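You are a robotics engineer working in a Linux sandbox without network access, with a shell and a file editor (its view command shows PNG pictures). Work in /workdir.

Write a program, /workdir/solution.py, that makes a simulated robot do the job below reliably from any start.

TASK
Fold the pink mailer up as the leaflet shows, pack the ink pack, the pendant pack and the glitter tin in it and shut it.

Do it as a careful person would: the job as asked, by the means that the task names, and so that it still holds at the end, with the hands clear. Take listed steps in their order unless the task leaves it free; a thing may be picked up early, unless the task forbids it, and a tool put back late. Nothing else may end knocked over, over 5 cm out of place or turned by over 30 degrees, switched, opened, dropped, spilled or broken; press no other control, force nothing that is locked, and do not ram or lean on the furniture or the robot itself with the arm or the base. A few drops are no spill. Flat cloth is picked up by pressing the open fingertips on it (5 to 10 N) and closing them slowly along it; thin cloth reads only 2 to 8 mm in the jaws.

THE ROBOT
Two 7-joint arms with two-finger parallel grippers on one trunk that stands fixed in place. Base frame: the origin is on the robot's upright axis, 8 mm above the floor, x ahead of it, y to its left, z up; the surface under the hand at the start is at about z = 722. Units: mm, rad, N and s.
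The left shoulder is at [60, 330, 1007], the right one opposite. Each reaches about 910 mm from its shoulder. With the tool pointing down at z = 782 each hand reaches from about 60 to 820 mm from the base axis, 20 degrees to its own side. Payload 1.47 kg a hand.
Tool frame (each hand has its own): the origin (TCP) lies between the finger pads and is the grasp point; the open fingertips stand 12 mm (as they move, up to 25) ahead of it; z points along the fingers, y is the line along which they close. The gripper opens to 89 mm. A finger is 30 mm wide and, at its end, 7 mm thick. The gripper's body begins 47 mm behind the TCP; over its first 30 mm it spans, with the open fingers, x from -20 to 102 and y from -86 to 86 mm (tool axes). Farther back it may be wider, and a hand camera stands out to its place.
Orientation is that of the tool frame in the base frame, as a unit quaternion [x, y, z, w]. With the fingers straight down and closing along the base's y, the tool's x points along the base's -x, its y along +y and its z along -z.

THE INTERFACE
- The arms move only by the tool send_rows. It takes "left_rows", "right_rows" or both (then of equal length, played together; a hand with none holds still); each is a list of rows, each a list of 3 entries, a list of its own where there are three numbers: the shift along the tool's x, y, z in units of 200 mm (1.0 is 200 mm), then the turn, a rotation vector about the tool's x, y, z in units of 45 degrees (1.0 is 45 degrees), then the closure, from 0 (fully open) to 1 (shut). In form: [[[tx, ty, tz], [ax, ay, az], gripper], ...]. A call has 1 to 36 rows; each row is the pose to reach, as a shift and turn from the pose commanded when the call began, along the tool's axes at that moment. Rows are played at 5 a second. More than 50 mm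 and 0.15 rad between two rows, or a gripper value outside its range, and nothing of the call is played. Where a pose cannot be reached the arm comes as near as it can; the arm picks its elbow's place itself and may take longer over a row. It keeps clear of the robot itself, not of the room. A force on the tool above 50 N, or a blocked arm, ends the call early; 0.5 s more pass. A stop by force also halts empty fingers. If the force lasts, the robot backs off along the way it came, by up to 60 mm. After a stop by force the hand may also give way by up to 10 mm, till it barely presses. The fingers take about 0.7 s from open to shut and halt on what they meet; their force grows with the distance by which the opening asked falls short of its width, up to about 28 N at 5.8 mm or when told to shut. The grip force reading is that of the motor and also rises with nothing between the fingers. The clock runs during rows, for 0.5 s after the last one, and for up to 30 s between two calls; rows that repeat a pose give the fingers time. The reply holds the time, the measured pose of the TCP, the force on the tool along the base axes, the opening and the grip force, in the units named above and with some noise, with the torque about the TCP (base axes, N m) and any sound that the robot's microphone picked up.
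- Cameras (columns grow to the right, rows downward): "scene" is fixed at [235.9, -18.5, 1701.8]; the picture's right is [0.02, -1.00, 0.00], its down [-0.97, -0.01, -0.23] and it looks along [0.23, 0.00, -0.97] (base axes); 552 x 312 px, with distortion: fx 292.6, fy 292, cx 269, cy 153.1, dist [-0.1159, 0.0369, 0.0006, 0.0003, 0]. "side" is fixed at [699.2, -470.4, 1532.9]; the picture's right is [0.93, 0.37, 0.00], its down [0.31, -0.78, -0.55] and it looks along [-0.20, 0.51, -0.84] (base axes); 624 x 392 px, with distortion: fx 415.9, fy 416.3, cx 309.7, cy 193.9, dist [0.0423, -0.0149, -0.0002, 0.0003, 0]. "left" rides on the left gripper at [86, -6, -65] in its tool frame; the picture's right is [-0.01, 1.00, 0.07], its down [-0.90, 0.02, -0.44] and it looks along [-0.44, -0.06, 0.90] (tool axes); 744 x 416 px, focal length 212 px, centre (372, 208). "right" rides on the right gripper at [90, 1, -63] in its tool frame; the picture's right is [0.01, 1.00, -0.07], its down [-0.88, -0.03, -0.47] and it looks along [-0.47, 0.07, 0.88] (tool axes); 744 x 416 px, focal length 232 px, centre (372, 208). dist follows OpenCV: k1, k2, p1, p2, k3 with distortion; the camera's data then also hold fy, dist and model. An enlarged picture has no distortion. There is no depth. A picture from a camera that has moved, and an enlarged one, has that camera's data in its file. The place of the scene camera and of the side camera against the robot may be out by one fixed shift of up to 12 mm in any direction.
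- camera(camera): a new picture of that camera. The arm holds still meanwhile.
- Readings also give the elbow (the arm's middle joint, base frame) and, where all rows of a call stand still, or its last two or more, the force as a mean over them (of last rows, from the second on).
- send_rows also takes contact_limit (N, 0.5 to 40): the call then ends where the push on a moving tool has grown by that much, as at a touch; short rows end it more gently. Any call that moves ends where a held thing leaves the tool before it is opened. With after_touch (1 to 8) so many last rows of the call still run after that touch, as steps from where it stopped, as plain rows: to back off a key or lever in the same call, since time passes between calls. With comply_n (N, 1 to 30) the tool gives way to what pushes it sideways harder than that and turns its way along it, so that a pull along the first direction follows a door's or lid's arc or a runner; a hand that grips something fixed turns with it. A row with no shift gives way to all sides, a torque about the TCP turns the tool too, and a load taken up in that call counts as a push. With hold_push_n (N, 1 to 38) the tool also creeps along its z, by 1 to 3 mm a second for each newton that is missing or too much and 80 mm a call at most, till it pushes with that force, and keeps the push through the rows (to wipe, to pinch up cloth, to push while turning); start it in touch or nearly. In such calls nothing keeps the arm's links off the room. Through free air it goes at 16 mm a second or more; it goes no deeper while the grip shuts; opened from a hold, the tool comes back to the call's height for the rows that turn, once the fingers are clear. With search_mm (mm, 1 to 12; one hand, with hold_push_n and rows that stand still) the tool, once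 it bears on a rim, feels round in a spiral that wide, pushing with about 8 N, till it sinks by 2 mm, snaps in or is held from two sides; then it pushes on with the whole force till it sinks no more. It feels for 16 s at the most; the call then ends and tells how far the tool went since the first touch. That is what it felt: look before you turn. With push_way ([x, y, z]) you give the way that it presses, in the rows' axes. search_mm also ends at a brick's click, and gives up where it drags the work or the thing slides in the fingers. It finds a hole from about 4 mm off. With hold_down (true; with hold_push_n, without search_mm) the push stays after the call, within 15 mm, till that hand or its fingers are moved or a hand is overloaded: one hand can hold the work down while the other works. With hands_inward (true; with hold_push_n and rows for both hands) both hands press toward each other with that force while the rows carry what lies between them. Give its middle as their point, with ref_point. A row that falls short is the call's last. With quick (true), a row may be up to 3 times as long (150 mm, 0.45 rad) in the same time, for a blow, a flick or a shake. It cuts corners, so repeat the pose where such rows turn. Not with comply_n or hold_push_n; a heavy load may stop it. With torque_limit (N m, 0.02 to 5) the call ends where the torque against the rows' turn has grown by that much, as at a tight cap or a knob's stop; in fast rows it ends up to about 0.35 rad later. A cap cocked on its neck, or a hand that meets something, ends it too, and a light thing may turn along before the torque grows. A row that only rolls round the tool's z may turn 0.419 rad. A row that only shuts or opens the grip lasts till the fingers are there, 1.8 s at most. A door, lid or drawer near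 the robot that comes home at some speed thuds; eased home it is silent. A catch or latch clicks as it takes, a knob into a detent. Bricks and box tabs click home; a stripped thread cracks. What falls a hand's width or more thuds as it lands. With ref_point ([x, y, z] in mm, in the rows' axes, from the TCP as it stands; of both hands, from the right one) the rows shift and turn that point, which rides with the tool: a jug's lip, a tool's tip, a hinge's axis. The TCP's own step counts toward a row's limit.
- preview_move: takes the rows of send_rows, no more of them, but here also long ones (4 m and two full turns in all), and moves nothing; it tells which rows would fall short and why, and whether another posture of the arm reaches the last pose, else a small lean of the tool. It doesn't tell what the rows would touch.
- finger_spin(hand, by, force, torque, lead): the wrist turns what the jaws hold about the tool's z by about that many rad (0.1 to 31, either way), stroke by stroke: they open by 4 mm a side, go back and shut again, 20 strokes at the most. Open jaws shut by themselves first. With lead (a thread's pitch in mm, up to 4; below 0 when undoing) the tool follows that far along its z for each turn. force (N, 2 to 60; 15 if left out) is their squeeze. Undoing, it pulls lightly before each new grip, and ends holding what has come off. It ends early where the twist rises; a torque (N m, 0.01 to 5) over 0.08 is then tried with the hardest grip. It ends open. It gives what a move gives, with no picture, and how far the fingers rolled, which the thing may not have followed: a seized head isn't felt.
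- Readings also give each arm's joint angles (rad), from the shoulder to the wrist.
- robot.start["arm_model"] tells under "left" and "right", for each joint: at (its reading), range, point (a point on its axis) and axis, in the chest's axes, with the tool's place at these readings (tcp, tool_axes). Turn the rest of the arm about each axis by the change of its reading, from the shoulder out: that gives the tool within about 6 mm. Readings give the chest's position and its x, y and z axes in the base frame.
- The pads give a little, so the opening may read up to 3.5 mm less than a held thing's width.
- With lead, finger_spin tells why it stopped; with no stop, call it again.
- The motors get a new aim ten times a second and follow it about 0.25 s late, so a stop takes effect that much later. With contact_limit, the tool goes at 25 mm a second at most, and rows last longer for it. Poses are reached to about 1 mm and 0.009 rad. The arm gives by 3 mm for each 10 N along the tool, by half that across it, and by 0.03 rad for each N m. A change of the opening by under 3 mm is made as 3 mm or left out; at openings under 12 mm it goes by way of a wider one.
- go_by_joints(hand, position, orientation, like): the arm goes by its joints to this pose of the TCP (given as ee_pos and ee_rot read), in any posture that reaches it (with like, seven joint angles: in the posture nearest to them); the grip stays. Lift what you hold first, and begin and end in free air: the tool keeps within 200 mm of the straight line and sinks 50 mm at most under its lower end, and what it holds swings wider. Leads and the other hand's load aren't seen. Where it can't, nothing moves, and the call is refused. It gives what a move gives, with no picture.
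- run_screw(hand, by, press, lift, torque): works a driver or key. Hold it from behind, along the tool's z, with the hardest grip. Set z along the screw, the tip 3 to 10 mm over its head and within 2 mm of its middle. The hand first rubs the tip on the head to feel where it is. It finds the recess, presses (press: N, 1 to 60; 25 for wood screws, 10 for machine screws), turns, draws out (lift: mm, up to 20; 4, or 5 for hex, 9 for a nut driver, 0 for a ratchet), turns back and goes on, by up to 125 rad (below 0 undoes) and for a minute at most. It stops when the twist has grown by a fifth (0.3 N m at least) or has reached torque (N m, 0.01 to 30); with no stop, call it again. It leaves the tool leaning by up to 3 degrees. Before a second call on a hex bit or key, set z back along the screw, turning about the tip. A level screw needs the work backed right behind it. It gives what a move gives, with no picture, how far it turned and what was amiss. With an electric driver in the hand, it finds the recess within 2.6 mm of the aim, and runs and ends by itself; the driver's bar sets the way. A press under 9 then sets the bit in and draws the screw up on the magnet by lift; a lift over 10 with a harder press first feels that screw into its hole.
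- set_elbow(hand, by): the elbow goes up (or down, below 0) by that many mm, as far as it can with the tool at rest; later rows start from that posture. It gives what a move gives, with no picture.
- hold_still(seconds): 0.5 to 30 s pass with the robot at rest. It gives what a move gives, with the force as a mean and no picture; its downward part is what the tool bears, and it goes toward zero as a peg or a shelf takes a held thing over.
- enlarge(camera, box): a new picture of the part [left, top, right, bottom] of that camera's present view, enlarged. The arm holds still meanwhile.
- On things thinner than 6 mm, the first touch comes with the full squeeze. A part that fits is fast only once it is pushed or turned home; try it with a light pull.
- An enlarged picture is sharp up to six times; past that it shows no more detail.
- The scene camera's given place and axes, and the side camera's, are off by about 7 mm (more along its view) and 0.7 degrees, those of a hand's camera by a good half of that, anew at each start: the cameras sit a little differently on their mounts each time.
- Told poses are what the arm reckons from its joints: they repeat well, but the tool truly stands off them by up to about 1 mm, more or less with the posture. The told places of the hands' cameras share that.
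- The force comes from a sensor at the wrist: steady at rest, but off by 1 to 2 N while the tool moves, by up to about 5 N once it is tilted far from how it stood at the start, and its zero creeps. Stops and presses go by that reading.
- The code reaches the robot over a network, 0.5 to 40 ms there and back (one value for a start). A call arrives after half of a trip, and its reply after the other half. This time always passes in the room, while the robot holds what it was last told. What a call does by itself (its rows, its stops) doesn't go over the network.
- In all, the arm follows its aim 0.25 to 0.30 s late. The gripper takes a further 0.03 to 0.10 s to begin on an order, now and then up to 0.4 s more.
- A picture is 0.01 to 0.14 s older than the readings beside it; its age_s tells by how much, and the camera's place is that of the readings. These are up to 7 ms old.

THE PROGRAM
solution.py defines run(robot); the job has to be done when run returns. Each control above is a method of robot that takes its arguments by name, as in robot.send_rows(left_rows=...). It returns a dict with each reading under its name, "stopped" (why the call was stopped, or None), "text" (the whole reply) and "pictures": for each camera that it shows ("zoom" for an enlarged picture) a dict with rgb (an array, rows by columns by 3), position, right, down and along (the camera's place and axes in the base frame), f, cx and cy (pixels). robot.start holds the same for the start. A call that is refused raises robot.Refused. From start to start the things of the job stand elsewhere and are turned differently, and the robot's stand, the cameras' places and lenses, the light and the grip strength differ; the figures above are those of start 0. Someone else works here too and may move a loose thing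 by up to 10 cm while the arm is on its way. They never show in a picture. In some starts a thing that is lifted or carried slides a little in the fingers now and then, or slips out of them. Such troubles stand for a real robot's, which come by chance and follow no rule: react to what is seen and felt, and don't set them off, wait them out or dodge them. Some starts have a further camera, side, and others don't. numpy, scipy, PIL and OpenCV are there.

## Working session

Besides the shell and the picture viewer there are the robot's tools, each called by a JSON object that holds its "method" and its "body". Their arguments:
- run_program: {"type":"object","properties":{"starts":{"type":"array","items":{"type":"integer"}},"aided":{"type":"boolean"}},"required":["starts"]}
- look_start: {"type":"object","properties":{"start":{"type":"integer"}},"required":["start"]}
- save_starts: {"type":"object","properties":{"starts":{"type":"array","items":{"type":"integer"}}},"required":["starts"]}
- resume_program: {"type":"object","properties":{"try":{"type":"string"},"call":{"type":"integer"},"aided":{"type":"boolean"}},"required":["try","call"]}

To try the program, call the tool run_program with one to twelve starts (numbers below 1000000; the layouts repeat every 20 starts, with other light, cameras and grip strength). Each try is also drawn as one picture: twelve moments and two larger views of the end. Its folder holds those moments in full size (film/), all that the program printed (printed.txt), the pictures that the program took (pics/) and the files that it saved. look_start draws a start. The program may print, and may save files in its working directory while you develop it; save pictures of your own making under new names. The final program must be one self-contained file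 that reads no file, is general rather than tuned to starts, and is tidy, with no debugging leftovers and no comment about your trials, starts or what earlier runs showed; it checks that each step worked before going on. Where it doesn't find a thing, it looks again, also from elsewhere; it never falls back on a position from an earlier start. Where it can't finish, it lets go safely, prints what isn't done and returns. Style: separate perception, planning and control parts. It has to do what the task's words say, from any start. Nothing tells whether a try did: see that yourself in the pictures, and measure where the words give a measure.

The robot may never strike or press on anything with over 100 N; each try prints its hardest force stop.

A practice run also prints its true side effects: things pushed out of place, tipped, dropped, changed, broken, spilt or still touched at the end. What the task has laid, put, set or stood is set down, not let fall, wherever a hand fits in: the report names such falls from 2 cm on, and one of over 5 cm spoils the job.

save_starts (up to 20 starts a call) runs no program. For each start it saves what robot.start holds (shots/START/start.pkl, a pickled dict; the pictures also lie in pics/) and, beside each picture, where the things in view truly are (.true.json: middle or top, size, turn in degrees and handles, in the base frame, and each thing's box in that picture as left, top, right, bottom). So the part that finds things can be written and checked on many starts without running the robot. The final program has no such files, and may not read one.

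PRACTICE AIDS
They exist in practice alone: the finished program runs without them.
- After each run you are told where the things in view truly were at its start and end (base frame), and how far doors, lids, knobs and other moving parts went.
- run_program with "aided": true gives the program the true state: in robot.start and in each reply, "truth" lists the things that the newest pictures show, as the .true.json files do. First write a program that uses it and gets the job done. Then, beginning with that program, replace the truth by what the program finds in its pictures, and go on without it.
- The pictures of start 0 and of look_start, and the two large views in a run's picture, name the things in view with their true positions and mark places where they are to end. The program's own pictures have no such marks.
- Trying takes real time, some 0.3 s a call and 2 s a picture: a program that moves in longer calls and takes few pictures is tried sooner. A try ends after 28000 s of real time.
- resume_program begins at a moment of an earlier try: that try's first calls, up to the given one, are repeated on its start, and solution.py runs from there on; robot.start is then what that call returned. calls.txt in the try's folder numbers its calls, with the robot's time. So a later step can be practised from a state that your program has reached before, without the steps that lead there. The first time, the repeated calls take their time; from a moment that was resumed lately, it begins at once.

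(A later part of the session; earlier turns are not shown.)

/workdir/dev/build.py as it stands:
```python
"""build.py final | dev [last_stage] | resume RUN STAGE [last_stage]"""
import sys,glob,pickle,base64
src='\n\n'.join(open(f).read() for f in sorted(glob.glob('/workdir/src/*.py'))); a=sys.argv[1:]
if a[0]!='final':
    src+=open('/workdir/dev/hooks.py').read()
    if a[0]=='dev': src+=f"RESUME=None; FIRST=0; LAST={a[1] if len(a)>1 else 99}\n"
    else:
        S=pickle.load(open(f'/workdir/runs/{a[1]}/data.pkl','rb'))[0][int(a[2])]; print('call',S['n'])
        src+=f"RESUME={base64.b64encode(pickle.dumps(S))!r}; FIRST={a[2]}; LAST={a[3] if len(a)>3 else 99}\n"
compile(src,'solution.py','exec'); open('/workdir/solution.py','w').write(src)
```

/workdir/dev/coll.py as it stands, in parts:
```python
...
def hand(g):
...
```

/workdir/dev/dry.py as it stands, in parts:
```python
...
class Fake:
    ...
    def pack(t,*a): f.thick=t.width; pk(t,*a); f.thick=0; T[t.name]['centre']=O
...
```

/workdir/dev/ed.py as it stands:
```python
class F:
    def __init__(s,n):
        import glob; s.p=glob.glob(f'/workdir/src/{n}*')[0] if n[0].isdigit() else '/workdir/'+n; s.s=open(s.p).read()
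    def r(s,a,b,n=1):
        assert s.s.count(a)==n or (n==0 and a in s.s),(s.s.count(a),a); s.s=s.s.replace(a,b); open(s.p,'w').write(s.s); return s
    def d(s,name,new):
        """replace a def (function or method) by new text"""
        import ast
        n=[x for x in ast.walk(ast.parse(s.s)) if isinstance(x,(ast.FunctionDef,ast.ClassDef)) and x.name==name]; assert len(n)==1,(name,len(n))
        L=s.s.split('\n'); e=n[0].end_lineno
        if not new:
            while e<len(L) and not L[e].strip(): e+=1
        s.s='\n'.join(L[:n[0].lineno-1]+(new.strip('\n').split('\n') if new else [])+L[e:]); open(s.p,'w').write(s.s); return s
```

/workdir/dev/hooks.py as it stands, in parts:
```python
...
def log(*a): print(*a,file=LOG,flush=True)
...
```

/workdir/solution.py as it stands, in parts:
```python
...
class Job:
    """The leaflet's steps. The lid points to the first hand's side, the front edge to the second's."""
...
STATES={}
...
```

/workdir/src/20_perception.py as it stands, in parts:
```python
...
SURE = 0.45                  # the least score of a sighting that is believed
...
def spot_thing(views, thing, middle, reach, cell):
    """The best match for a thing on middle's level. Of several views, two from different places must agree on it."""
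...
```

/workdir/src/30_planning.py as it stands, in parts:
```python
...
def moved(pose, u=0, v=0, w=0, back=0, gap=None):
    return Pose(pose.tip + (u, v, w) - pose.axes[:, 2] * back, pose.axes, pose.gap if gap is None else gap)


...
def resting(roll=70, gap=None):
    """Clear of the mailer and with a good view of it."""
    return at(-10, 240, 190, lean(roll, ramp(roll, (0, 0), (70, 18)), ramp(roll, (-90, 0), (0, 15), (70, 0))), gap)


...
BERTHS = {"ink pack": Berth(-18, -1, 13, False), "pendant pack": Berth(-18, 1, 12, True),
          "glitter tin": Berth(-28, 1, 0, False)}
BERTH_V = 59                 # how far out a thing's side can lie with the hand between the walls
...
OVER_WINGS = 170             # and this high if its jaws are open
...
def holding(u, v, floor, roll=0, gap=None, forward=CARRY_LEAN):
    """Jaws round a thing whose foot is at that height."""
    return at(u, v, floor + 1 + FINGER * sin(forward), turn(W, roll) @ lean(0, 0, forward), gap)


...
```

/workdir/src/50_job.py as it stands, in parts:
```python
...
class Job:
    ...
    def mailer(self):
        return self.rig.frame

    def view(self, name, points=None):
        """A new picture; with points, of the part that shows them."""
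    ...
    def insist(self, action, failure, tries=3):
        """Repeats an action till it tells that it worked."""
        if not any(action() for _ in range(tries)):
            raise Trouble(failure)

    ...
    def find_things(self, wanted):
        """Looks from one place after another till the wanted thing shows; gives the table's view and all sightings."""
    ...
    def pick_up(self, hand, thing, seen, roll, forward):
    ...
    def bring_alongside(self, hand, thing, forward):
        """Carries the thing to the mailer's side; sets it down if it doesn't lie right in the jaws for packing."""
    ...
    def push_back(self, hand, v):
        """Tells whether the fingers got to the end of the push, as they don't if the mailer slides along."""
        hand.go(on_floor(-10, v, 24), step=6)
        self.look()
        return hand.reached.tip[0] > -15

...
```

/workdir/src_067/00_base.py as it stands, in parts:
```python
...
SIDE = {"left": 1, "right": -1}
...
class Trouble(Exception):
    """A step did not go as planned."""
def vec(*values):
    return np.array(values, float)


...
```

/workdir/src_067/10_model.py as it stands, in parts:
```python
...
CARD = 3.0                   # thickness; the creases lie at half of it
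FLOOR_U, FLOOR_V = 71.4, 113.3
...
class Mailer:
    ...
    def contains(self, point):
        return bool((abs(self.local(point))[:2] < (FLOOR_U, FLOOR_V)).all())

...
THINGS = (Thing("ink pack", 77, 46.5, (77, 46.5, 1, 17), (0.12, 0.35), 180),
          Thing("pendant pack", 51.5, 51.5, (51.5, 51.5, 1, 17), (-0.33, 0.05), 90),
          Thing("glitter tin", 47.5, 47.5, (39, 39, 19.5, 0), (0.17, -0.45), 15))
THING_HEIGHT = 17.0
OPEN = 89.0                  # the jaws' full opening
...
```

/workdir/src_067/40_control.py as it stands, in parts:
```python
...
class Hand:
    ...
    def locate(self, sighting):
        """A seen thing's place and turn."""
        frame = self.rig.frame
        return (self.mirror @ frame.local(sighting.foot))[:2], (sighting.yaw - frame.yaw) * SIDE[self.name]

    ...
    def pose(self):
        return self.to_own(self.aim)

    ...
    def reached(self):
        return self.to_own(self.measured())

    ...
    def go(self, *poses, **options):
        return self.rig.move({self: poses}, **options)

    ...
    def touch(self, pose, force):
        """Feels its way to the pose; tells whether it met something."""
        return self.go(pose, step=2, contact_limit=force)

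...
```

```bash
cd /workdir
grep -H "LEFT" runs/0{39,4,5,6,7}*/log.txt | grep "pick_up\|bring_along\|set_in\|push_back" | cut -c1-150; echo; echo runs with packing: $(grep -l "== 8" runs/0{39,4,5,6,7}*/log.txt | wc -l)
python3 - <<'E'
import glob,re
for f in sorted(glob.glob('/workdir/runs/0[567][0569]_*/log.txt')):
    L=open(f).read().split('== 9')[0].split('== 8')
    if len(L)<2: continue
    S=[l.split() for l in L[1].split('\n') if 'SPOT' in l and 'scene' in l][-3:]
    P=[l.split() for l in L[1].split('\n') if re.search('set_in|push_back',l) and 'LOOK' not in l and l.startswith('  #')]
    F=[max(abs(int(x)) for x in p[p.index('F')+1].split(',')) for p in P]
    T=[p[3].split(',')[2] for p in P if 'TOUCH' in p]
    print(f.split('/')[-2],S[0][2],[(s[5],s[7] if len(s)>7 else '') for s in S],'maxF',max(F),'touch w',T,[p[3] for p in P if p[3].startswith(('-49','-5','-48'))])
E
```

```text
runs/039_start3/log.txt:  #263 set_in l -25,193,40 e -6.7,158.6,9.2 F 0,0,-1 gap 41.6 stopped in row 1 (left hand): LEFT 
runs/041_start15/log.txt:  #242 bring_alongside r -15,233,33 e 4.9,3.3,-0.0 F -0,0,1 gap 34.7 stopped in row 5 (right hand): LEFT 
runs/041_start15/log.txt:  #262 pick_up r 67,275,33 F 0,0,1 gap 34.7 stopped in row 2 (right hand): LEFT 
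runs/042_start15/log.txt:  #252 bring_alongside r -21,215,33 F -0,0,1 gap 34.5 stopped in row 6 (right hand): LEFT 
runs/042_start15/log.txt:  #275 pick_up r 62,241,33 F 0,0,1 gap 34.7 stopped in row 2 (right hand): LEFT 
runs/056_start69/log.txt:  #339 pick_up l 197,274,33 e 26.8,28.8,0.1 F -1,0,-0 gap 35.0 stopped in row 1 (left hand): LEFT 
runs/070_start1012/log.txt:  #317 set_in l -18,34,23 e 0.1,0.6,21.1 F -0,1,-0 gap 39.5 stopped in row 8 (left hand): LEFT 

runs with packing: 75
056_start66 scene3 [('0.91', '0.6,4.5'), ('0.92', '-0.4,5.5'), ('0.96', '-0.4,2.5')] maxF 1 touch w ['8', '9', '9'] ['-50,33,8']
056_start67 scene3 [('0.89', '2.8,-1.4'), ('0.91', '0.8,-1.4'), ('0.98', '-1.2,1.6')] maxF 1 touch w ['9', '9', '8'] ['-50,33,8']
056_start68 scene3 [('0.85', '0.8,-0.0'), ('0.81', '-0.2,2.0'), ('0.97', '-1.2,1.0')] maxF 1 touch w ['7', '8', '9'] ['-50,34,8']
056_start69 scene3 [('0.88', '-2.3,-2.6'), ('0.86', '-2.3,3.4'), ('0.90', '-0.3,3.4')] maxF 1 touch w ['9', '11', '11'] ['-50,33,8']
056_start70 scene3 [('0.80', '-0.7,-0.5'), ('0.83', '-1.7,1.5'), ('0.95', '-1.7,-1.5')] maxF 1 touch w ['9', '9', '8'] ['-50,33,8']
056_start71 scene3 [('0.85', '-2.7,-3.2'), ('0.91', '-0.7,-2.2'), ('0.95', '-1.7,-2.2')] maxF 1 touch w ['8', '9', '9'] ['-50,33,8']
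056_start72 scene3 [('0.93', '1.4,3.3'), ('0.89', '0.4,2.3'), ('0.96', '-1.6,-1.7')] maxF 1 touch w ['9', '9', '8'] ['-50,33,8']
056_start73 scene3 [('0.91', '0.4,0.2'), ('0.83', '-3.6,2.2'), ('0.96', '-0.6,0.2')] maxF 1 touch w ['9', '9', '11'] ['-50,33,8']
056_start74 scene3 [('0.92', '-0.1,-4.0'), ('0.86', '2.9,-1.0'), ('0.92', '-1.1,2.0')] maxF 1 touch w ['9', '8', '9'] ['-50,34,8']
056_start75 scene3 [('0.88', '-1.4,-2.8'), ('0.91', '-0.4,-0.8'), ('0.98', '-1.4,1.2')] maxF 1 touch w ['8', '8', '8'] ['-50,33,8']
056_start76 scene3 [('0.82', '-0.4,2.2'), ('0.92', '0.6,-1.8'), ('0.92', '-0.4,3.2')] maxF 1 touch w ['9', '9', '8'] ['-50,34,8']
056_start77 scene3 [('0.91', '-1.4,-4.5'), ('0.86', '-1.4,-0.5'), ('0.97', '-2.4,-1.5')] maxF 1 touch w ['7', '9', '8'] ['-50,33,8']
065_start1004 scene3 [('0.84', '-1.5,-4.7'), ('0.84', '-1.5,-1.7'), ('0.95', '-1.5,1.3')] maxF 1 touch w ['8', '8', '9'] ['-50,34,8']
065_start1005 scene3 [('0.93', '-0.1,1.3'), ('0.79', '-1.1,5.3'), ('0.96', '-0.1,2.3')] maxF 1 touch w ['10', '10', '9'] ['-51,34,8']
065_start1013 scene3 [('0.90', '0.4,0.7'), ('0.88', '-1.6,3.7'), ('0.94', '-1.6,-0.3')] maxF 1 touch w ['8', '9', '8'] ['-50,33,8']
065_start1016 scene3 [('0.90', '-0.7,4.3'), ('0.92', '0.3,-1.7'), ('0.96', '-1.7,3.3')] maxF 1 touch w ['9', '9', '8'] ['-50,33,8']
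065_start1018 scene3 [('0.84', '-0.6,0.3'), ('0.80', '-2.6,-1.7'), ('0.95', '-3.6,-0.7')] maxF 1 touch w ['8', '8', '8'] ['-50,34,8']
065_start1019 scene3 [('0.95', '0.3,-3.7'), ('0.88', '0.3,2.3'), ('0.94', '-2.7,1.3')] maxF 1 touch w ['8', '10', '8'] ['-49,33,8']
065_start317 scene3 [('0.91', '-1.7,1.5'), ('0.84', '-2.7,-0.5'), ('0.91', '-1.7,1.5')] maxF 1 touch w ['8', '9', '8'] ['-51,33,8']Traceback (most recent call last):
  File "<stdin>", line 9, in <module>
IndexError: list index out of range
```

```bash
cd /workdir; cp -r src src_070; python3 - <<'E'
exec(open('dev/ed.py').read())
c=F('40')
c.d('set_down','''
    def close_on(self, width):
        self.go(*(moved(self.pose, gap=gap) for gap in (width + 8, *[width - 12] * 3)))

    def ease_jaws(self):
        self.go(*[moved(self.pose, gap=self.reached.gap + 6)] * 2)

    def set_down(self):
        """Lowers a held thing till it stands and lets go; tells whether it stayed in the jaws till then."""
        self.touch(moved(self.pose, w=2 - self.pose.tip[2]), 3)
        was_holding = self.is_holding
        self.ease_jaws()
        return was_holding
''')
p=F('30')
p.r('''def on_floor(u, v, gap):''','''def berth_place(thing, side):
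    """Where the fingers of the hand from that side set a thing down."""
    berth = BERTHS[thing.name]
    return vec(berth.u, berth.side * side * (BERTH_V - thing.width / 2))


def grip_inside(thing, place):
    """As near to a thing in the mailer as the walls and the lid let the fingers come."""
    out = BERTH_V - thing.width / 2 + 4
    return np.clip(place - (BERTHS[thing.name].overhang, 0), (-28, -out), (-18, out))


def on_floor(u, v, gap):''')
j=F('50')
j.d('pack_things','''
    def pack_things(self):
        for thing in THINGS:
            is_set = False
            for attempt in range(8):
                table, sightings = self.find_things(thing)
                seen = sightings.pop(thing, None)
                if self.mailer.contains(seen.foot) if seen else is_set:
                    break
                if not seen or attempt == 7:
                    raise Trouble(f"the {thing.name} could not be " + ("packed" if seen else "found"))
                is_set = self.pack(thing, seen, sightings, table)
            if not is_set:
                self.set_right(self.first, thing, seen)
''')
j.r('''        is_in = (self.pick_up(hand, thing, seen, roll, forward) and self.bring_alongside(hand, thing, forward)
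                 and self.set_in(hand, thing))
        u, _, w = hand.pose.tip
        hand.go(moved(hand.pose, w=(OVER_WINGS if u > FLOOR_U else 120) - w), resting(0, OPEN))
        return is_in
''','''        is_set = (self.pick_up(hand, thing, seen, roll, forward) and self.bring_alongside(hand, thing, forward)
                  and self.set_in(hand, thing))
        self.stand_back(hand)
        return is_set

    @staticmethod
    def stand_back(hand):
        u, _, w = hand.pose.tip
        hand.go(moved(hand.pose, w=(OVER_WINGS if u > FLOOR_U else 120) - w), resting(0, OPEN))
''')
j.r('''            hand.go(*(moved(hand.pose, gap=gap) for gap in (thing.width + 8, *[thing.width - 12] * 3)))
''','''            hand.close_on(thing.width)
''')
j.d('set_in','''
    def set_in(self, hand, thing):
        u, v = berth_place(thing, SIDE[hand.name])
        hand.go(holding(-26, 200, 40), holding(-26, 175, 86), holding(-26, v, 86), holding(u, v, 60), holding(u, v, 42))
        return self.stow(hand, thing)

    def set_right(self, hand, thing, seen):
        """Brings a thing that has slipped into the mailer to its berth, if the fingers fit round it."""
        v = grip_inside(thing, hand.locate(seen)[0])[1]
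        hand.go(holding(-28, 200, 120, gap=thing.width + 12), holding(-28, v, 120), holding(-26, v, 70))
        close = spot_thing([self.view(hand.name)], thing, seen.foot + W * CARD, 20, 1)
        u, v = grip_inside(thing, hand.locate(close if close.score >= SURE else seen)[0])
        hand.go(holding(u, v, 60))
        if not hand.touch(holding(u, v, CARD + 2), 4):
            hand.close_on(thing.width)
            hand.go(holding(u, v, 10))
            hand.touch(holding(*berth_place(thing, SIDE[hand.name]), 10), 6)
        self.stow(hand, thing)
        self.stand_back(hand)

    def stow(self, hand, thing):
        """Sets the thing down and leaves the mailer; tells whether the jaws brought it to the floor."""
        u, v, _ = hand.pose.tip
        is_set = hand.is_holding and hand.set_down() and hand.reached.tip[2] < CARD + THING_HEIGHT
        if is_set and BERTHS[thing.name].pushed_back:
            hand.go(on_floor(-50, v, None), *[on_floor(-50, v, 24)] * 3, step=6)
            self.insist(lambda: self.push_back(hand, v), f"the {thing.name} does not slide to the back")
            hand.ease_jaws()
            hand.go(holding(u, v, 6), step=15)
        hand.go(holding(u, v, 42), step=15)
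        hand.go(holding(-26, v, 55), holding(-28, v, 100))
        return is_set
''')
E
awk 'length>120{print FILENAME": "FNR}' src/*.py; cat dev/letgo.py; (cd dev; python3 dry.py c 3 | grep "calls\|stow\|set_\|stand_back")
```

```text
def _carry(self,*poses,_f=Hand.carry,**o):
    CARRY[0]+=1; k=CARRY[0]
    if k==1: CARRY.append(PLANS[int(np.argmin([abs(self.rig.frame.origin[1]-y) for y in YS]))]); log('PLAN',CARRY[1])
    if k in CARRY[1]:
        what=CARRY[1][k]
        if what=='sag':
            self.go(*poses,**o); self.go(*[moved(self.pose,gap=8)]*3); self.go(*[moved(self.pose,gap=0)]*4); log('SAGGED'); return self.grips_card
        if what=='out':
            self.go(*poses,**o); self.go(*[moved(self.pose,gap=12)]*3); self.go(moved(self.pose,back=25)); self.go(*[moved(self.pose,gap=0)]*4); log('OUT'); return self.grips_card
        self.go(*poses[:what],**o); self.go(*[moved(self.pose,gap=30)]*3); self.go(moved(self.pose,back=40)); self.go(*[moved(self.pose,gap=0)]*4); log('LETGO'); return self.grips_card
    return _f(self,*poses,**o)
Hand.carry=_carry; CARRY=[0]
def _ff(views,m,_f=find_fallen):
    r=_f(views,m); log('FALLEN',r.bends['floor'],r.bends['back'],'%.2f'%confidence(views,r)); return r
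find_fallen=_ff
SH['floor']='FL'
YS=[0]; PLANS=[{1:'out',3:'sag'}]
281 calls 572.0999999999999 s left
stow:487 r knuck:RIW knuck:RWT
stow:487 l body:FW knuck:LIW knuck:LWT
stow:489 l knuck:LIW knuck:LWT
```

```bash
cd /workdir; cat > dev/dropin.py <<'E'
DROPS={-84:{'ink pack':(None,0,42),'pendant pack':(None,0,20),'glitter tin':(-26,0,86)},
       20:{'ink pack':(-26,0,86),'pendant pack':(-26,0,86),'glitter tin':(None,0,42)},
       -31:{'ink pack':(-26,25,86),'pendant pack':(-22,0,70),'glitter tin':(-26,8,86)},
       116:{'pendant pack':(-26,22,86)}}
def _set_in(self,hand,thing,_f=Job.set_in):
    plan=DROPS[min(DROPS,key=lambda y:abs(y-STATES[min(STATES)+1 if 0 in STATES else min(STATES)]['m'][0][1]))]
    if thing.name not in plan: return _f(self,hand,thing)
    du,dv,w=plan.pop(thing.name); u,v=berth_place(thing,SIDE[hand.name]); log('DROP',thing.name,du,dv,w)
    hand.go(holding(-26,200,40),holding(-26,175,86),holding(-26,v+dv,86),holding(u if du is None else du,v+dv,max(w,60)),holding(u if du is None else du,v+dv,w))
    hand.go(*[moved(hand.pose,gap=thing.width+6)]*3); hand.go(*[moved(hand.pose,gap=thing.width-12)]*2)
    if w>42: hand.go(holding(-26,v,w),holding(u,v,60),holding(u,v,42))
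    return self.stow(hand,thing)
Job.set_in=_set_in
E
python3 dev/build.py dev; cat dev/dropin.py >> solution.py
```

```text
(no output)
```

{"method": "run_program", "body": {"starts": [1015,69,73,72], "aided": true}}

```text
start 1015: the program ran to its end; ended at 628 s after 472 calls; force stops 0; side effects: none; picture: runs/071_start1015/film.png
truly, at the start (base frame, mm): pink mailer middle [459.0, -84.0, 725.0], turned -69.0 degrees; ink pack middle [740.0, -228.0, 732.0], turned 148.0 degrees; pink mailer inside top [463.0, -83.0, 726.0], turned -69.0 degrees; pendant pack middle [733.0, 229.0, 732.0], turned 35.0 degrees; glitter tin middle [501.0, 207.0, 731.0], turned 138.0 degrees; pink mailer left inner wall middle [378.0, 122.0, 725.0], turned to 0.0 degrees (shut 90.0, open 0.0); pink mailer left wall top middle [392.0, 88.0, 725.0], turned to 0.0 degrees (shut 90.0, open 0.0); pink mailer left back ear middle [504.0, 86.0, 725.0], turned to 0.0 degrees (shut 90.0, open 0.0); pink mailer left outer wall middle [405.0, 53.0, 725.0], turned to 0.0 degrees (shut 90.0, open 0.0); pink mailer right outer wall middle [513.0, -222.0, 725.0], turned to 0.0 degrees (shut 90.0, open 0.0); pink mailer right wall top middle [526.0, -256.0, 725.0], turned to 0.0 degrees (shut 90.0, open 0.0); pink mailer right front ear middle [414.0, -255.0, 725.0], turned to -0.0 degrees (shut 90.0, open 0.0); pink mailer right inner wall middle [540.0, -291.0, 725.0], turned to 0.0 degrees (shut 90.0, open 0.0); pink mailer right back ear middle [608.0, -179.0, 725.0], turned to 0.0 degrees (shut 90.0, open 0.0); pink mailer left lid wing middle [609.0, 112.0, 725.0], turned to 0.0 degrees (shut 90.0, open 0.0); pink mailer left front ear middle [310.0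, 10.0, 725.0], turned to -0.0 degrees (shut 90.0, open 0.0)
truly, at the end (base frame, mm): pink mailer middle [461.0, -78.0, 725.0], turned -86.0 degrees; ink pack middle [458.0, -113.0, 735.0], turned -176.0 degrees; pink mailer inside top [465.0, -78.0, 726.0], turned -86.0 degrees; pendant pack middle [486.0, -40.0, 735.0], turned 93.0 degrees; glitter tin middle [430.0, -42.0, 734.0], turned -169.0 degrees; pink mailer right wall top middle [468.0, -188.0, 793.0], turned to 92.5 degrees (shut 90.0, open 0.0); pink mailer left wall top middle [453.0, 32.0, 793.0], turned to 89.1 degrees (shut 90.0, open 0.0); pink mailer right outer wall middle [468.0, -191.0, 759.0], turned to 89.6 degrees (shut 90.0, open 0.0); pink mailer right front ear middle [428.0, -191.0, 758.0], turned to 89.6 degrees (shut 90.0, open 0.0); pink mailer right inner wall middle [468.0, -184.0, 759.0], turned to 86.8 degrees (shut 90.0, open 0.0); pink mailer right lid wing middle [466.0, -176.0, 765.0], turned to 97.9 degrees (shut 90.0, open 0.0); pink mailer left outer wall middle [453.0, 35.0, 759.0], turned to 89.6 degrees (shut 90.0, open 0.0); pink mailer left front ear middle [414.0, 29.0, 758.0], turned to 89.6 degrees (shut 90.0, open 0.0); pink mailer left inner wall middle [454.0, 28.0, 759.0], turned to 90.3 degrees (shut 90.0, open 0.0); pink mailer right back ear middle [506.0, -185.0, 757.0], turned to 89.6 degrees (shut 90.0, open 0.0); pink mailer left lid wing middle [454.0, 19.0, 765.0], turned to 100.9 degrees (shut 90.0, open 0.0)
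truly, parts that move: pink mailer left inner wall turns from 90 (shut) to 0 (open) degrees: 0 at the start, 0 to 108.3 on the way, 90.3 at the end; pink mailer left wall top turns from 90 (shut) to 0 (open) degrees: 0 at the start, 0 to 99.4 on the way, 89.1 at the end; pink mailer left back ear turns from 90 (shut) to 0 (open) degrees: 0 at the start, -10.7 to 162.8 on the way, 89.6 at the end; pink mailer left outer wall turns from 90 (shut) to 0 (open) degrees: 0 at the start, 0 to 90.4 on the way, 89.6 at the end; pink mailer right outer wall turns from 90 (shut) to 0 (open) degrees: 0 at the start, 0 to 90.4 on the way, 89.6 at the end; pink mailer right wall top turns from 90 (shut) to 0 (open) degrees: 0 at the start, -0.2 to 99.6 on the way, 92.5 at the end; pink mailer right front ear turns from 90 (shut) to 0 (open) degrees: -0 at the start, -8.4 to 169.3 on the way, 89.6 at the end; pink mailer right inner wall turns from 90 (shut) to 0 (open) degrees: 0 at the start, 0 to 109.1 on the way, 86.8 at the end
The mailer is folded, packed and shut.

start 69: the program ran to its end; ended at 628 s after 458 calls; force stops 0; side effects: gift inks was dropped, not set down; gift pendant was dropped, not set down; ink pack was let fall 8 cm into its place; pendant pack was let fall 8 cm into its place; picture: runs/071_start69/film.png
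truly, at the start (base frame, mm): pink mailer middle [450.0, 20.0, 732.0], turned -99.0 degrees; ink pack middle [539.0, -237.0, 739.0], turned -137.0 degrees; pink mailer inside top [454.0, 19.0, 734.0], turned -99.0 degrees; pendant pack middle [704.0, 254.0, 740.0], turned -129.0 degrees; glitter tin middle [634.0, 284.0, 739.0], turned 88.0 degrees; pink mailer right back ear middle [531.0, -137.0, 732.0], turned to 0.0 degrees (shut 90.0, open 0.0); pink mailer right outer wall middle [427.0, -126.0, 732.0], turned to 0.0 degrees (shut 90.0, open 0.0); pink mailer right wall top middle [421.0, -163.0, 732.0], turned to 0.0 degrees (shut 90.0, open 0.0); pink mailer back wall middle [555.0, 3.0, 732.0], turned to -0.0 degrees (shut 90.0, open 0.0); pink mailer right inner wall middle [416.0, -199.0, 732.0], turned to 0.0 degrees (shut 90.0, open 0.0); pink mailer right lid wing middle [639.0, -140.0, 732.0], turned to 0.0 degrees (shut 90.0, open 0.0); pink mailer left front ear middle [370.0, 177.0, 732.0], turned to -0.0 degrees (shut 90.0, open 0.0); pink mailer right front ear middle [325.0, -105.0, 732.0], turned to -0.0 degrees (shut 90.0, open 0.0); pink mailer left inner wall middle [485.0, 239.0, 732.0], turned to 0.0 degrees (shut 90.0, open 0.0); pink mailer lid middle [657.0, -13.0, 732.0], turned to -0.0 degrees (shut 90.0, open 0.0); pink mailer left wall top middle [479.0, 202.0, 732.0], turned to 0.0 degrees (shut 90.0, open 0.0)
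truly, at the end (base frame, mm): pink mailer middle [466.0, 12.0, 732.0], turned -94.0 degrees; ink pack middle [459.0, -25.0, 742.0], turned 177.0 degrees; pink mailer inside top [470.0, 12.0, 734.0], turned -94.0 degrees; pendant pack middle [497.0, 44.0, 743.0], turned -93.0 degrees; glitter tin middle [438.0, 50.0, 742.0], turned 97.0 degrees; pink mailer left wall top middle [473.0, 122.0, 800.0], turned to 92.0 degrees (shut 90.0, open 0.0); pink mailer right wall top middle [459.0, -98.0, 801.0], turned to 88.1 degrees (shut 90.0, open 0.0); pink mailer left outer wall middle [473.0, 126.0, 767.0], turned to 89.6 degrees (shut 90.0, open 0.0); pink mailer left front ear middle [433.0, 125.0, 766.0], turned to 89.6 degrees (shut 90.0, open 0.0); pink mailer left inner wall middle [472.0, 119.0, 767.0], turned to 87.4 degrees (shut 90.0, open 0.0); pink mailer left lid wing middle [471.0, 111.0, 773.0], turned to 97.5 degrees (shut 90.0, open 0.0); pink mailer right outer wall middle [458.0, -101.0, 767.0], turned to 89.6 degrees (shut 90.0, open 0.0); pink mailer right front ear middle [419.0, -95.0, 766.0], turned to 89.6 degrees (shut 90.0, open 0.0); pink mailer left back ear middle [511.0, 120.0, 765.0], turned to 89.6 degrees (shut 90.0, open 0.0); pink mailer right inner wall middle [459.0, -94.0, 767.0], turned to 91.3 degrees (shut 90.0, open 0.0); pink mailer right lid wing middle [459.0, -86.0, 773.0], turned to 98.3 degrees (shut 90.0, open 0.0)
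truly, parts that move: pink mailer right back ear turns from 90 (shut) to 0 (open) degrees: 0 at the start, -9.8 to 161.2 on the way, 89.6 at the end; pink mailer right outer wall turns from 90 (shut) to 0 (open) degrees: 0 at the start, 0 to 90.4 on the way, 89.6 at the end; pink mailer right wall top turns from 90 (shut) to 0 (open) degrees: 0 at the start, 0 to 98.8 on the way, 88.1 at the end; pink mailer back wall turns from 90 (shut) to 0 (open) degrees: -0 at the start, -0 to 142.6 on the way, 91.1 at the end; pink mailer right inner wall turns from 90 (shut) to 0 (open) degrees: 0 at the start, 0 to 109.4 on the way, 91.3 at the end; pink mailer right lid wing turns from 90 (shut) to 0 (open) degrees: 0 at the start, 0 to 165.4 on the way, 98.3 at the end; pink mailer left front ear turns from 90 (shut) to 0 (open) degrees: -0 at the start, -10.9 to 171.1 on the way, 89.6 at the end; pink mailer right front ear turns from 90 (shut) to 0 (open) degrees: -0 at the start, -10.9 to 170.9 on the way, 89.6 at the end
The mailer is folded, packed and shut.

start 73: the program ran to its end; ended at 618 s after 455 calls; force stops 0; side effects: gift inks was dropped, not set down; gift glitter was dropped, not set down; ink pack was let fall 8 cm into its place; glitter tin was let fall 7 cm into its place; picture: runs/071_start73/film.png
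truly, at the start (base frame, mm): pink mailer middle [475.0, -31.0, 737.0], turned -79.0 degrees; ink pack middle [670.0, -209.0, 744.0], turned -164.0 degrees; pink mailer inside top [479.0, -30.0, 738.0], turned -79.0 degrees; pendant pack middle [688.0, 220.0, 744.0], turned -32.0 degrees; glitter tin middle [581.0, 197.0, 743.0], turned -97.0 degrees; pink mailer left inner wall middle [435.0, 187.0, 737.0], turned to 0.0 degrees (shut 90.0, open 0.0); pink mailer left wall top middle [441.0, 151.0, 737.0], turned to 0.0 degrees (shut 90.0, open 0.0); pink mailer right front ear middle [399.0, -190.0, 737.0], turned to -0.0 degrees (shut 90.0, open 0.0); pink mailer left outer wall middle [448.0, 114.0, 737.0], turned to 0.0 degrees (shut 90.0, open 0.0); pink mailer right outer wall middle [502.0, -176.0, 737.0], turned to 0.0 degrees (shut 90.0, open 0.0); pink mailer right wall top middle [509.0, -213.0, 737.0], turned to 0.0 degrees (shut 90.0, open 0.0); pink mailer left front ear middle [347.0, 90.0, 737.0], turned to -0.0 degrees (shut 90.0, open 0.0); pink mailer right inner wall middle [516.0, -249.0, 737.0], turned to 0.0 degrees (shut 90.0, open 0.0); pink mailer left back ear middle [552.0, 128.0, 737.0], turned to 0.0 degrees (shut 90.0, open 0.0); pink mailer front wall middle [372.0, -51.0, 737.0], turned to 0.0 degrees (shut 90.0, open 0.0); pink mailer right back ear middle [604.0, -152.0, 737.0], turned to 0.0 degrees (shut 90.0, open 0.0)
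truly, at the end (base frame, mm): pink mailer middle [465.0, -32.0, 737.0], turned -86.0 degrees; ink pack middle [454.0, -94.0, 747.0], turned -173.0 degrees; pink mailer inside top [469.0, -32.0, 738.0], turned -86.0 degrees; pendant pack middle [491.0, 3.0, 747.0], turned 4.0 degrees; glitter tin middle [434.0, 1.0, 746.0], turned -57.0 degrees; pink mailer right wall top middle [474.0, -142.0, 805.0], turned to 91.3 degrees (shut 90.0, open 0.0); pink mailer left wall top middle [457.0, 77.0, 805.0], turned to 88.5 degrees (shut 90.0, open 0.0); pink mailer right outer wall middle [474.0, -146.0, 771.0], turned to 89.6 degrees (shut 90.0, open 0.0); pink mailer right front ear middle [435.0, -145.0, 770.0], turned to 89.6 degrees (shut 90.0, open 0.0); pink mailer right inner wall middle [474.0, -138.0, 771.0], turned to 88.1 degrees (shut 90.0, open 0.0); pink mailer right lid wing middle [472.0, -130.0, 777.0], turned to 99.2 degrees (shut 90.0, open 0.0); pink mailer left front ear middle [418.0, 74.0, 770.0], turned to 89.6 degrees (shut 90.0, open 0.0); pink mailer left outer wall middle [457.0, 81.0, 771.0], turned to 89.6 degrees (shut 90.0, open 0.0); pink mailer left inner wall middle [457.0, 74.0, 772.0], turned to 90.9 degrees (shut 90.0, open 0.0); pink mailer left lid wing middle [457.0, 66.0, 777.0], turned to 97.6 degrees (shut 90.0, open 0.0); pink mailer right back ear middle [512.0, -139.0, 769.0], turned to 89.6 degrees (shut 90.0, open 0.0)
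truly, parts that move: pink mailer left inner wall turns from 90 (shut) to 0 (open) degrees: 0 at the start, 0 to 109.6 on the way, 90.9 at the end; pink mailer left wall top turns from 90 (shut) to 0 (open) degrees: 0 at the start, 0 to 99.2 on the way, 88.5 at the end; pink mailer right front ear turns from 90 (shut) to 0 (open) degrees: -0 at the start, -9.5 to 168.1 on the way, 89.6 at the end; pink mailer left outer wall turns from 90 (shut) to 0 (open) degrees: 0 at the start, 0 to 90.4 on the way, 89.6 at the end; pink mailer right outer wall turns from 90 (shut) to 0 (open) degrees: 0 at the start, 0 to 90.4 on the way, 89.6 at the end; pink mailer right wall top turns from 90 (shut) to 0 (open) degrees: 0 at the start, -0.2 to 99.5 on the way, 91.3 at the end; pink mailer left front ear turns from 90 (shut) to 0 (open) degrees: -0 at the start, -9.5 to 172 on the way, 89.6 at the end; pink mailer right inner wall turns from 90 (shut) to 0 (open) degrees: 0 at the start, 0 to 108.6 on the way, 88.1 at the end
The mailer is folded, packed and shut.

start 72: the program ran to its end; ended at 586 s after 438 calls; force stops 0; side effects: gift pendant was dropped, not set down; pendant pack was let fall 8 cm into its place; picture: runs/071_start72/film.png
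truly, at the start (base frame, mm): pink mailer middle [407.0, 116.0, 737.0], turned -109.0 degrees; ink pack middle [611.0, -226.0, 744.0], turned 167.0 degrees; pink mailer inside top [411.0, 114.0, 738.0], turned -109.0 degrees; pendant pack middle [766.0, 129.0, 744.0], turned -89.0 degrees; glitter tin middle [607.0, 272.0, 743.0], turned -94.0 degrees; pink mailer right back ear middle [458.0, -53.0, 737.0], turned to 0.0 degrees (shut 90.0, open 0.0); pink mailer right lid wing middle [564.0, -75.0, 737.0], turned to 0.0 degrees (shut 90.0, open 0.0); pink mailer right outer wall middle [358.0, -23.0, 737.0], turned to 0.0 degrees (shut 90.0, open 0.0); pink mailer right wall top middle [346.0, -59.0, 737.0], turned to 0.0 degrees (shut 90.0, open 0.0); pink mailer right inner wall middle [334.0, -93.0, 737.0], turned to 0.0 degrees (shut 90.0, open 0.0); pink mailer back wall middle [507.0, 81.0, 737.0], turned to -0.0 degrees (shut 90.0, open 0.0); pink mailer left front ear middle [356.0, 285.0, 737.0], turned to -0.0 degrees (shut 90.0, open 0.0); pink mailer lid middle [605.0, 46.0, 737.0], turned to -0.0 degrees (shut 90.0, open 0.0); pink mailer left outer wall middle [456.0, 255.0, 737.0], turned to 0.0 degrees (shut 90.0, open 0.0); pink mailer left wall top middle [469.0, 290.0, 737.0], turned to 0.0 degrees (shut 90.0, open 0.0); pink mailer left inner wall middle [481.0, 325.0, 737.0], turned to 0.0 degrees (shut 90.0, open 0.0)
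truly, at the end (base frame, mm): pink mailer middle [443.0, 99.0, 737.0], turned -94.0 degrees; ink pack middle [437.0, 61.0, 747.0], turned 176.0 degrees; pink mailer inside top [447.0, 98.0, 738.0], turned -94.0 degrees; pendant pack middle [431.0, 156.0, 747.0], turned -99.0 degrees; glitter tin middle [421.0, 137.0, 763.0], turned -23.0 degrees; pink mailer right wall top middle [436.0, -11.0, 805.0], turned to 88.6 degrees (shut 90.0, open 0.0); pink mailer left wall top middle [451.0, 209.0, 805.0], turned to 90.8 degrees (shut 90.0, open 0.0); pink mailer right outer wall middle [436.0, -15.0, 771.0], turned to 89.6 degrees (shut 90.0, open 0.0); pink mailer right front ear middle [397.0, -8.0, 770.0], turned to 89.6 degrees (shut 90.0, open 0.0); pink mailer left outer wall middle [451.0, 212.0, 771.0], turned to 89.6 degrees (shut 90.0, open 0.0); pink mailer right inner wall middle [436.0, -7.0, 771.0], turned to 90.8 degrees (shut 90.0, open 0.0); pink mailer right lid wing middle [436.0, 1.0, 777.0], turned to 99.7 degrees (shut 90.0, open 0.0); pink mailer left front ear middle [412.0, 211.0, 770.0], turned to 89.6 degrees (shut 90.0, open 0.0); pink mailer left inner wall middle [451.0, 205.0, 771.0], turned to 88.6 degrees (shut 90.0, open 0.0); pink mailer left lid wing middle [450.0, 196.0, 777.0], turned to 99.6 degrees (shut 90.0, open 0.0); pink mailer left back ear middle [489.0, 206.0, 769.0], turned to 89.6 degrees (shut 90.0, open 0.0)
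truly, parts that move: pink mailer right back ear turns from 90 (shut) to 0 (open) degrees: 0 at the start, -10.6 to 163.3 on the way, 89.6 at the end; pink mailer right lid wing turns from 90 (shut) to 0 (open) degrees: 0 at the start, 0 to 167.3 on the way, 99.7 at the end; pink mailer right outer wall turns from 90 (shut) to 0 (open) degrees: 0 at the start, 0 to 90.4 on the way, 89.6 at the end; pink mailer right wall top turns from 90 (shut) to 0 (open) degrees: 0 at the start, 0 to 99.3 on the way, 88.6 at the end; pink mailer right inner wall turns from 90 (shut) to 0 (open) degrees: 0 at the start, 0 to 109.3 on the way, 90.8 at the end; pink mailer back wall turns from 90 (shut) to 0 (open) degrees: -0 at the start, -0 to 143.1 on the way, 91.1 at the end; pink mailer left front ear turns from 90 (shut) to 0 (open) degrees: -0 at the start, -8.5 to 169.9 on the way, 89.6 at the end; pink mailer lid turns from 90 (shut) to 0 (open) degrees: -0 at the start, -1.4 to 90.8 on the way, 90.8 at the end
The mailer is folded, packed and shut.
```

```bash
cd /workdir; for s in 1015 69 73 72; do echo "--- $s"; grep "DROP\|set_right\|stow" runs/071_start$s/log.txt | grep "DROP\|TOUCH\|LEFT" | cut -c1-120; done; python3 - <<'E'
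import glob,re
for f in sorted(glob.glob('/workdir/runs/071_*/log.txt')):
    P=[l.split() for l in open(f) if re.search('set_right|stow|push_back|stand_back',l) and l.startswith('  #')]
    print(f.split('/')[-2],'max force in box',max(abs(int(x)) for p in P for x in p[p.index('F')+1].split(',')))
E
diff -r src src_067 | head -150
```

```text
--- 1015
DROP ink pack None 0 42
  #292 stow l -18,-36,11 e 0.2,0.1,8.9 F -0,-0,0 gap 46.4 TOUCH 
DROP pendant pack None 0 20
  #342 stow l -18,34,11 e -0.1,0.3,8.6 F -0,0,-0 gap 50.0 TOUCH 
DROP glitter tin -26 0 86
  #395 stow l -27,36,10 e 1.0,0.4,8.2 F -0,0,0 gap 44.8 TOUCH 
--- 69
DROP ink pack -26 0 86
  #279 stow r -17,36,10 e 0.8,0.1,8.3 F 0,0,0 gap 46.0 TOUCH 
DROP pendant pack -26 0 86
  #330 stow r -18,-33,12 e -0.3,0.0,9.6 F -0,0,0 gap 50.5 TOUCH 
DROP glitter tin None 0 42
  #382 stow r -27,-36,10 e 0.6,-0.5,8.2 F -0,-0,0 gap 47.5 TOUCH 
--- 73
DROP ink pack -26 25 86
  #276 set_right l -27,-40,21 e -0.7,-0.1,11.1 F 1,-0,1 gap 58.3 TOUCH 
DROP pendant pack -22 0 70
  #326 stow l -18,33,10 e -0.1,-0.2,8.5 F 1,0,-0 gap 51.1 TOUCH 
DROP glitter tin -26 8 86
  #379 stow l -28,35,10 e 0.2,0.0,8.3 F 1,0,0 gap 46.7 TOUCH 
--- 72
  #268 stow r -18,36,9 e -0.2,0.3,6.7 F 0,-0,0 gap 45.5 TOUCH 
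DROP pendant pack -26 22 86
  #322 set_right r -27,-38,19 e 0.6,-0.5,8.7 F -1,1,2 gap 63.7 TOUCH 
  #347 stow l -28,35,26 e 0.2,0.4,23.9 F 1,0,1 gap 47.3 TOUCH 
  #362 set_right r -28,-34,20 e 0.4,-0.4,9.8 F -1,1,2 gap 59.5 TOUCH 
071_start1015 max force in box 1
071_start69 max force in box 1
071_start72 max force in box 2
071_start73 max force in box 1
diff -r src/20_perception.py src_067/20_perception.py
26c26
<         self.axes = Rotation.from_matrix(np.c_[picture["right"], picture["down"], picture["along"]]).as_matrix()
---
>         self.axes = np.c_[picture["right"], picture["down"], picture["along"]]
177,178c177
<     pink = np.minimum(card, card + table).clip(0, 1.3)      # neither like the table nor grey
<     fall, sharp = falls(pink) + abs(falls(3 * np.log(strips.mean(-1) + 8))) * expected.faint[:, None]
---
>     fall, sharp = falls(card.clip(0, 1.3)) + abs(falls(3 * np.log(strips.mean(-1) + 8))) * expected.faint[:, None]
diff -r src/30_planning.py src_067/30_planning.py
206,208d205
< BEFORE_WING = at(-105, 140, 175, lean(90, 20))      # from the side, a wing's bend would hardly show
< 
< 
246,257d242
< 
< 
< def berth_place(thing, side):
<     """Where the fingers of the hand from that side set a thing down."""
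<     berth = BERTHS[thing.name]
<     return vec(berth.u, berth.side * side * (BERTH_V - thing.width / 2))
< 
< 
< def grip_inside(thing, place):
<     """As near to a thing in the mailer as the walls and the lid let the fingers come."""
<     out = BERTH_V - thing.width / 2 + 4
<     return np.clip(place - (BERTHS[thing.name].overhang, 0), (-28, -out), (-18, out))
diff -r src/40_control.py src_067/40_control.py
104,109d103
<     def close_on(self, width):
<         self.go(*(moved(self.pose, gap=gap) for gap in (width + 8, *[width - 12] * 3)))
< 
<     def ease_jaws(self):
<         self.go(*[moved(self.pose, gap=self.reached.gap + 6)] * 2)
< 
111c105
<         """Lowers a held thing till it stands and lets go; tells whether it stayed in the jaws till then."""
---
>         """Lowers a held thing till it stands, and eases the jaws off it."""
113,115c107
<         was_holding = self.is_holding
<         self.ease_jaws()
<         return was_holding
---
>         self.go(*[moved(self.pose, gap=self.reached.gap + 6)] * 2)
diff -r src/50_job.py src_067/50_job.py
387c387
<             is_set = False
---
>             is_in = False
391c391
<                 if self.mailer.contains(seen.foot) if seen else is_set:
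---
>                 if self.mailer.contains(seen.foot) if seen else is_in:
395,397c395
<                 is_set = self.pack(thing, seen, sightings, table)
<             if not is_set:
<                 self.set_right(self.first, thing, seen)
---
>                 is_in = self.pack(thing, seen, sightings, table)
422,428c420,421
<         is_set = (self.pick_up(hand, thing, seen, roll, forward) and self.bring_alongside(hand, thing, forward)
<                   and self.set_in(hand, thing))
<         self.stand_back(hand)
<         return is_set
< 
<     @staticmethod
<     def stand_back(hand):
---
>         is_in = (self.pick_up(hand, thing, seen, roll, forward) and self.bring_alongside(hand, thing, forward)
>                  and self.set_in(hand, thing))
430a424
>         return is_in
447c441
<             hand.close_on(thing.width)
---
>             hand.go(*(moved(hand.pose, gap=gap) for gap in (thing.width + 8, *[thing.width - 12] * 3)))
466,495c460,472
<         u, v = berth_place(thing, SIDE[hand.name])
<         hand.go(holding(-26, 200, 40), holding(-26, 175, 86), holding(-26, v, 86), holding(u, v, 60), holding(u, v, 42))
<         return self.stow(hand, thing)
< 
<     def set_right(self, hand, thing, seen):
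<         """Brings a thing that has slipped into the mailer to its berth, if the fingers fit round it."""
<         v = grip_inside(thing, hand.locate(seen)[0])[1]
<         hand.go(holding(-28, 200, 120, gap=thing.width + 12), holding(-28, v, 120), holding(-26, v, 70))
<         close = spot_thing([self.view(hand.name)], thing, seen.foot + W * CARD, 20, 1)
<         u, v = grip_inside(thing, hand.locate(close if close.score >= SURE else seen)[0])
<         hand.go(holding(u, v, 60))
<         if not hand.touch(holding(u, v, CARD + 2), 4):
<             hand.close_on(thing.width)
<             hand.go(holding(u, v, 10))
<             hand.touch(holding(*berth_place(thing, SIDE[hand.name]), 10), 6)
<         self.stow(hand, thing)
<         self.stand_back(hand)
< 
<     def stow(self, hand, thing):
<         """Sets the thing down and leaves the mailer; tells whether the jaws brought it to the floor."""
<         u, v, _ = hand.pose.tip
<         is_set = hand.is_holding and hand.set_down() and hand.reached.tip[2] < CARD + THING_HEIGHT
<         if is_set and BERTHS[thing.name].pushed_back:
<             hand.go(on_floor(-50, v, None), *[on_floor(-50, v, 24)] * 3, step=6)
<             self.insist(lambda: self.push_back(hand, v), f"the {thing.name} does not slide to the back")
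<             hand.ease_jaws()
<             hand.go(holding(u, v, 6), step=15)
<         hand.go(holding(u, v, 42), step=15)
<         hand.go(holding(-26, v, 55), holding(-28, v, 100))
<         return is_set
---
>         berth = BERTHS[thing.name]
>         v = berth.side * SIDE[hand.name] * (BERTH_V - thing.width / 2)
>         hand.go(holding(-26, 200, 40), holding(-26, 175, 86), holding(-26, v, 86),
>                 holding(berth.u, v, 60), holding(berth.u, v, 32))
>         is_held = hand.is_holding
>         if is_held:
>             hand.set_down()
>             if berth.pushed_back:
>                 hand.go(on_floor(-50, v, None), *[on_floor(-50, v, 24)] * 3, step=6)
>                 self.insist(lambda: self.push_back(hand, v), f"the {thing.name} does not slide to the back")
>             hand.go(holding(berth.u, v, 6), holding(berth.u, v, 28), step=15)
>         hand.go(holding(-26, v, 40), holding(-28, v, 100))
>         return is_held
542c519
<         hand.go(wing_pinch(165, 55, along=70), at(-40, 190, 150, lean(90, 20)), BEFORE_WING)
---
>         hand.go(wing_pinch(165, 55, along=70), at(-40, 190, 150, lean(90, 20)))
```

```bash
cd /workdir; python3 - <<'E'
exec(open('dev/ed.py').read())
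F('40').r('''            rows = rows[played:]
        return False
''','''            rows = rows[played:]
        if jolted and max(np.linalg.norm(hand.force) for hand in hands) > 30 + options.get("hold_push_n", 0):
            raise Trouble("something is in a hand's way")
        return False
''')
E
awk 'length>120{print FILENAME": "FNR}' src/*.py; (cd dev; python3 dry.py c 3 | head -1); python3 dev/build.py final; md5sum solution.py; grep -n "truth\|open(\|pickle" solution.py; python3 -m pyflakes solution.py 2>&1 | head; cp -r src src_072
```

```text
281 calls 572.0999999999999 s left
a00151d9edfa290429bcd8b7a479d221  solution.py
python3.13: No module named pyflakes
```

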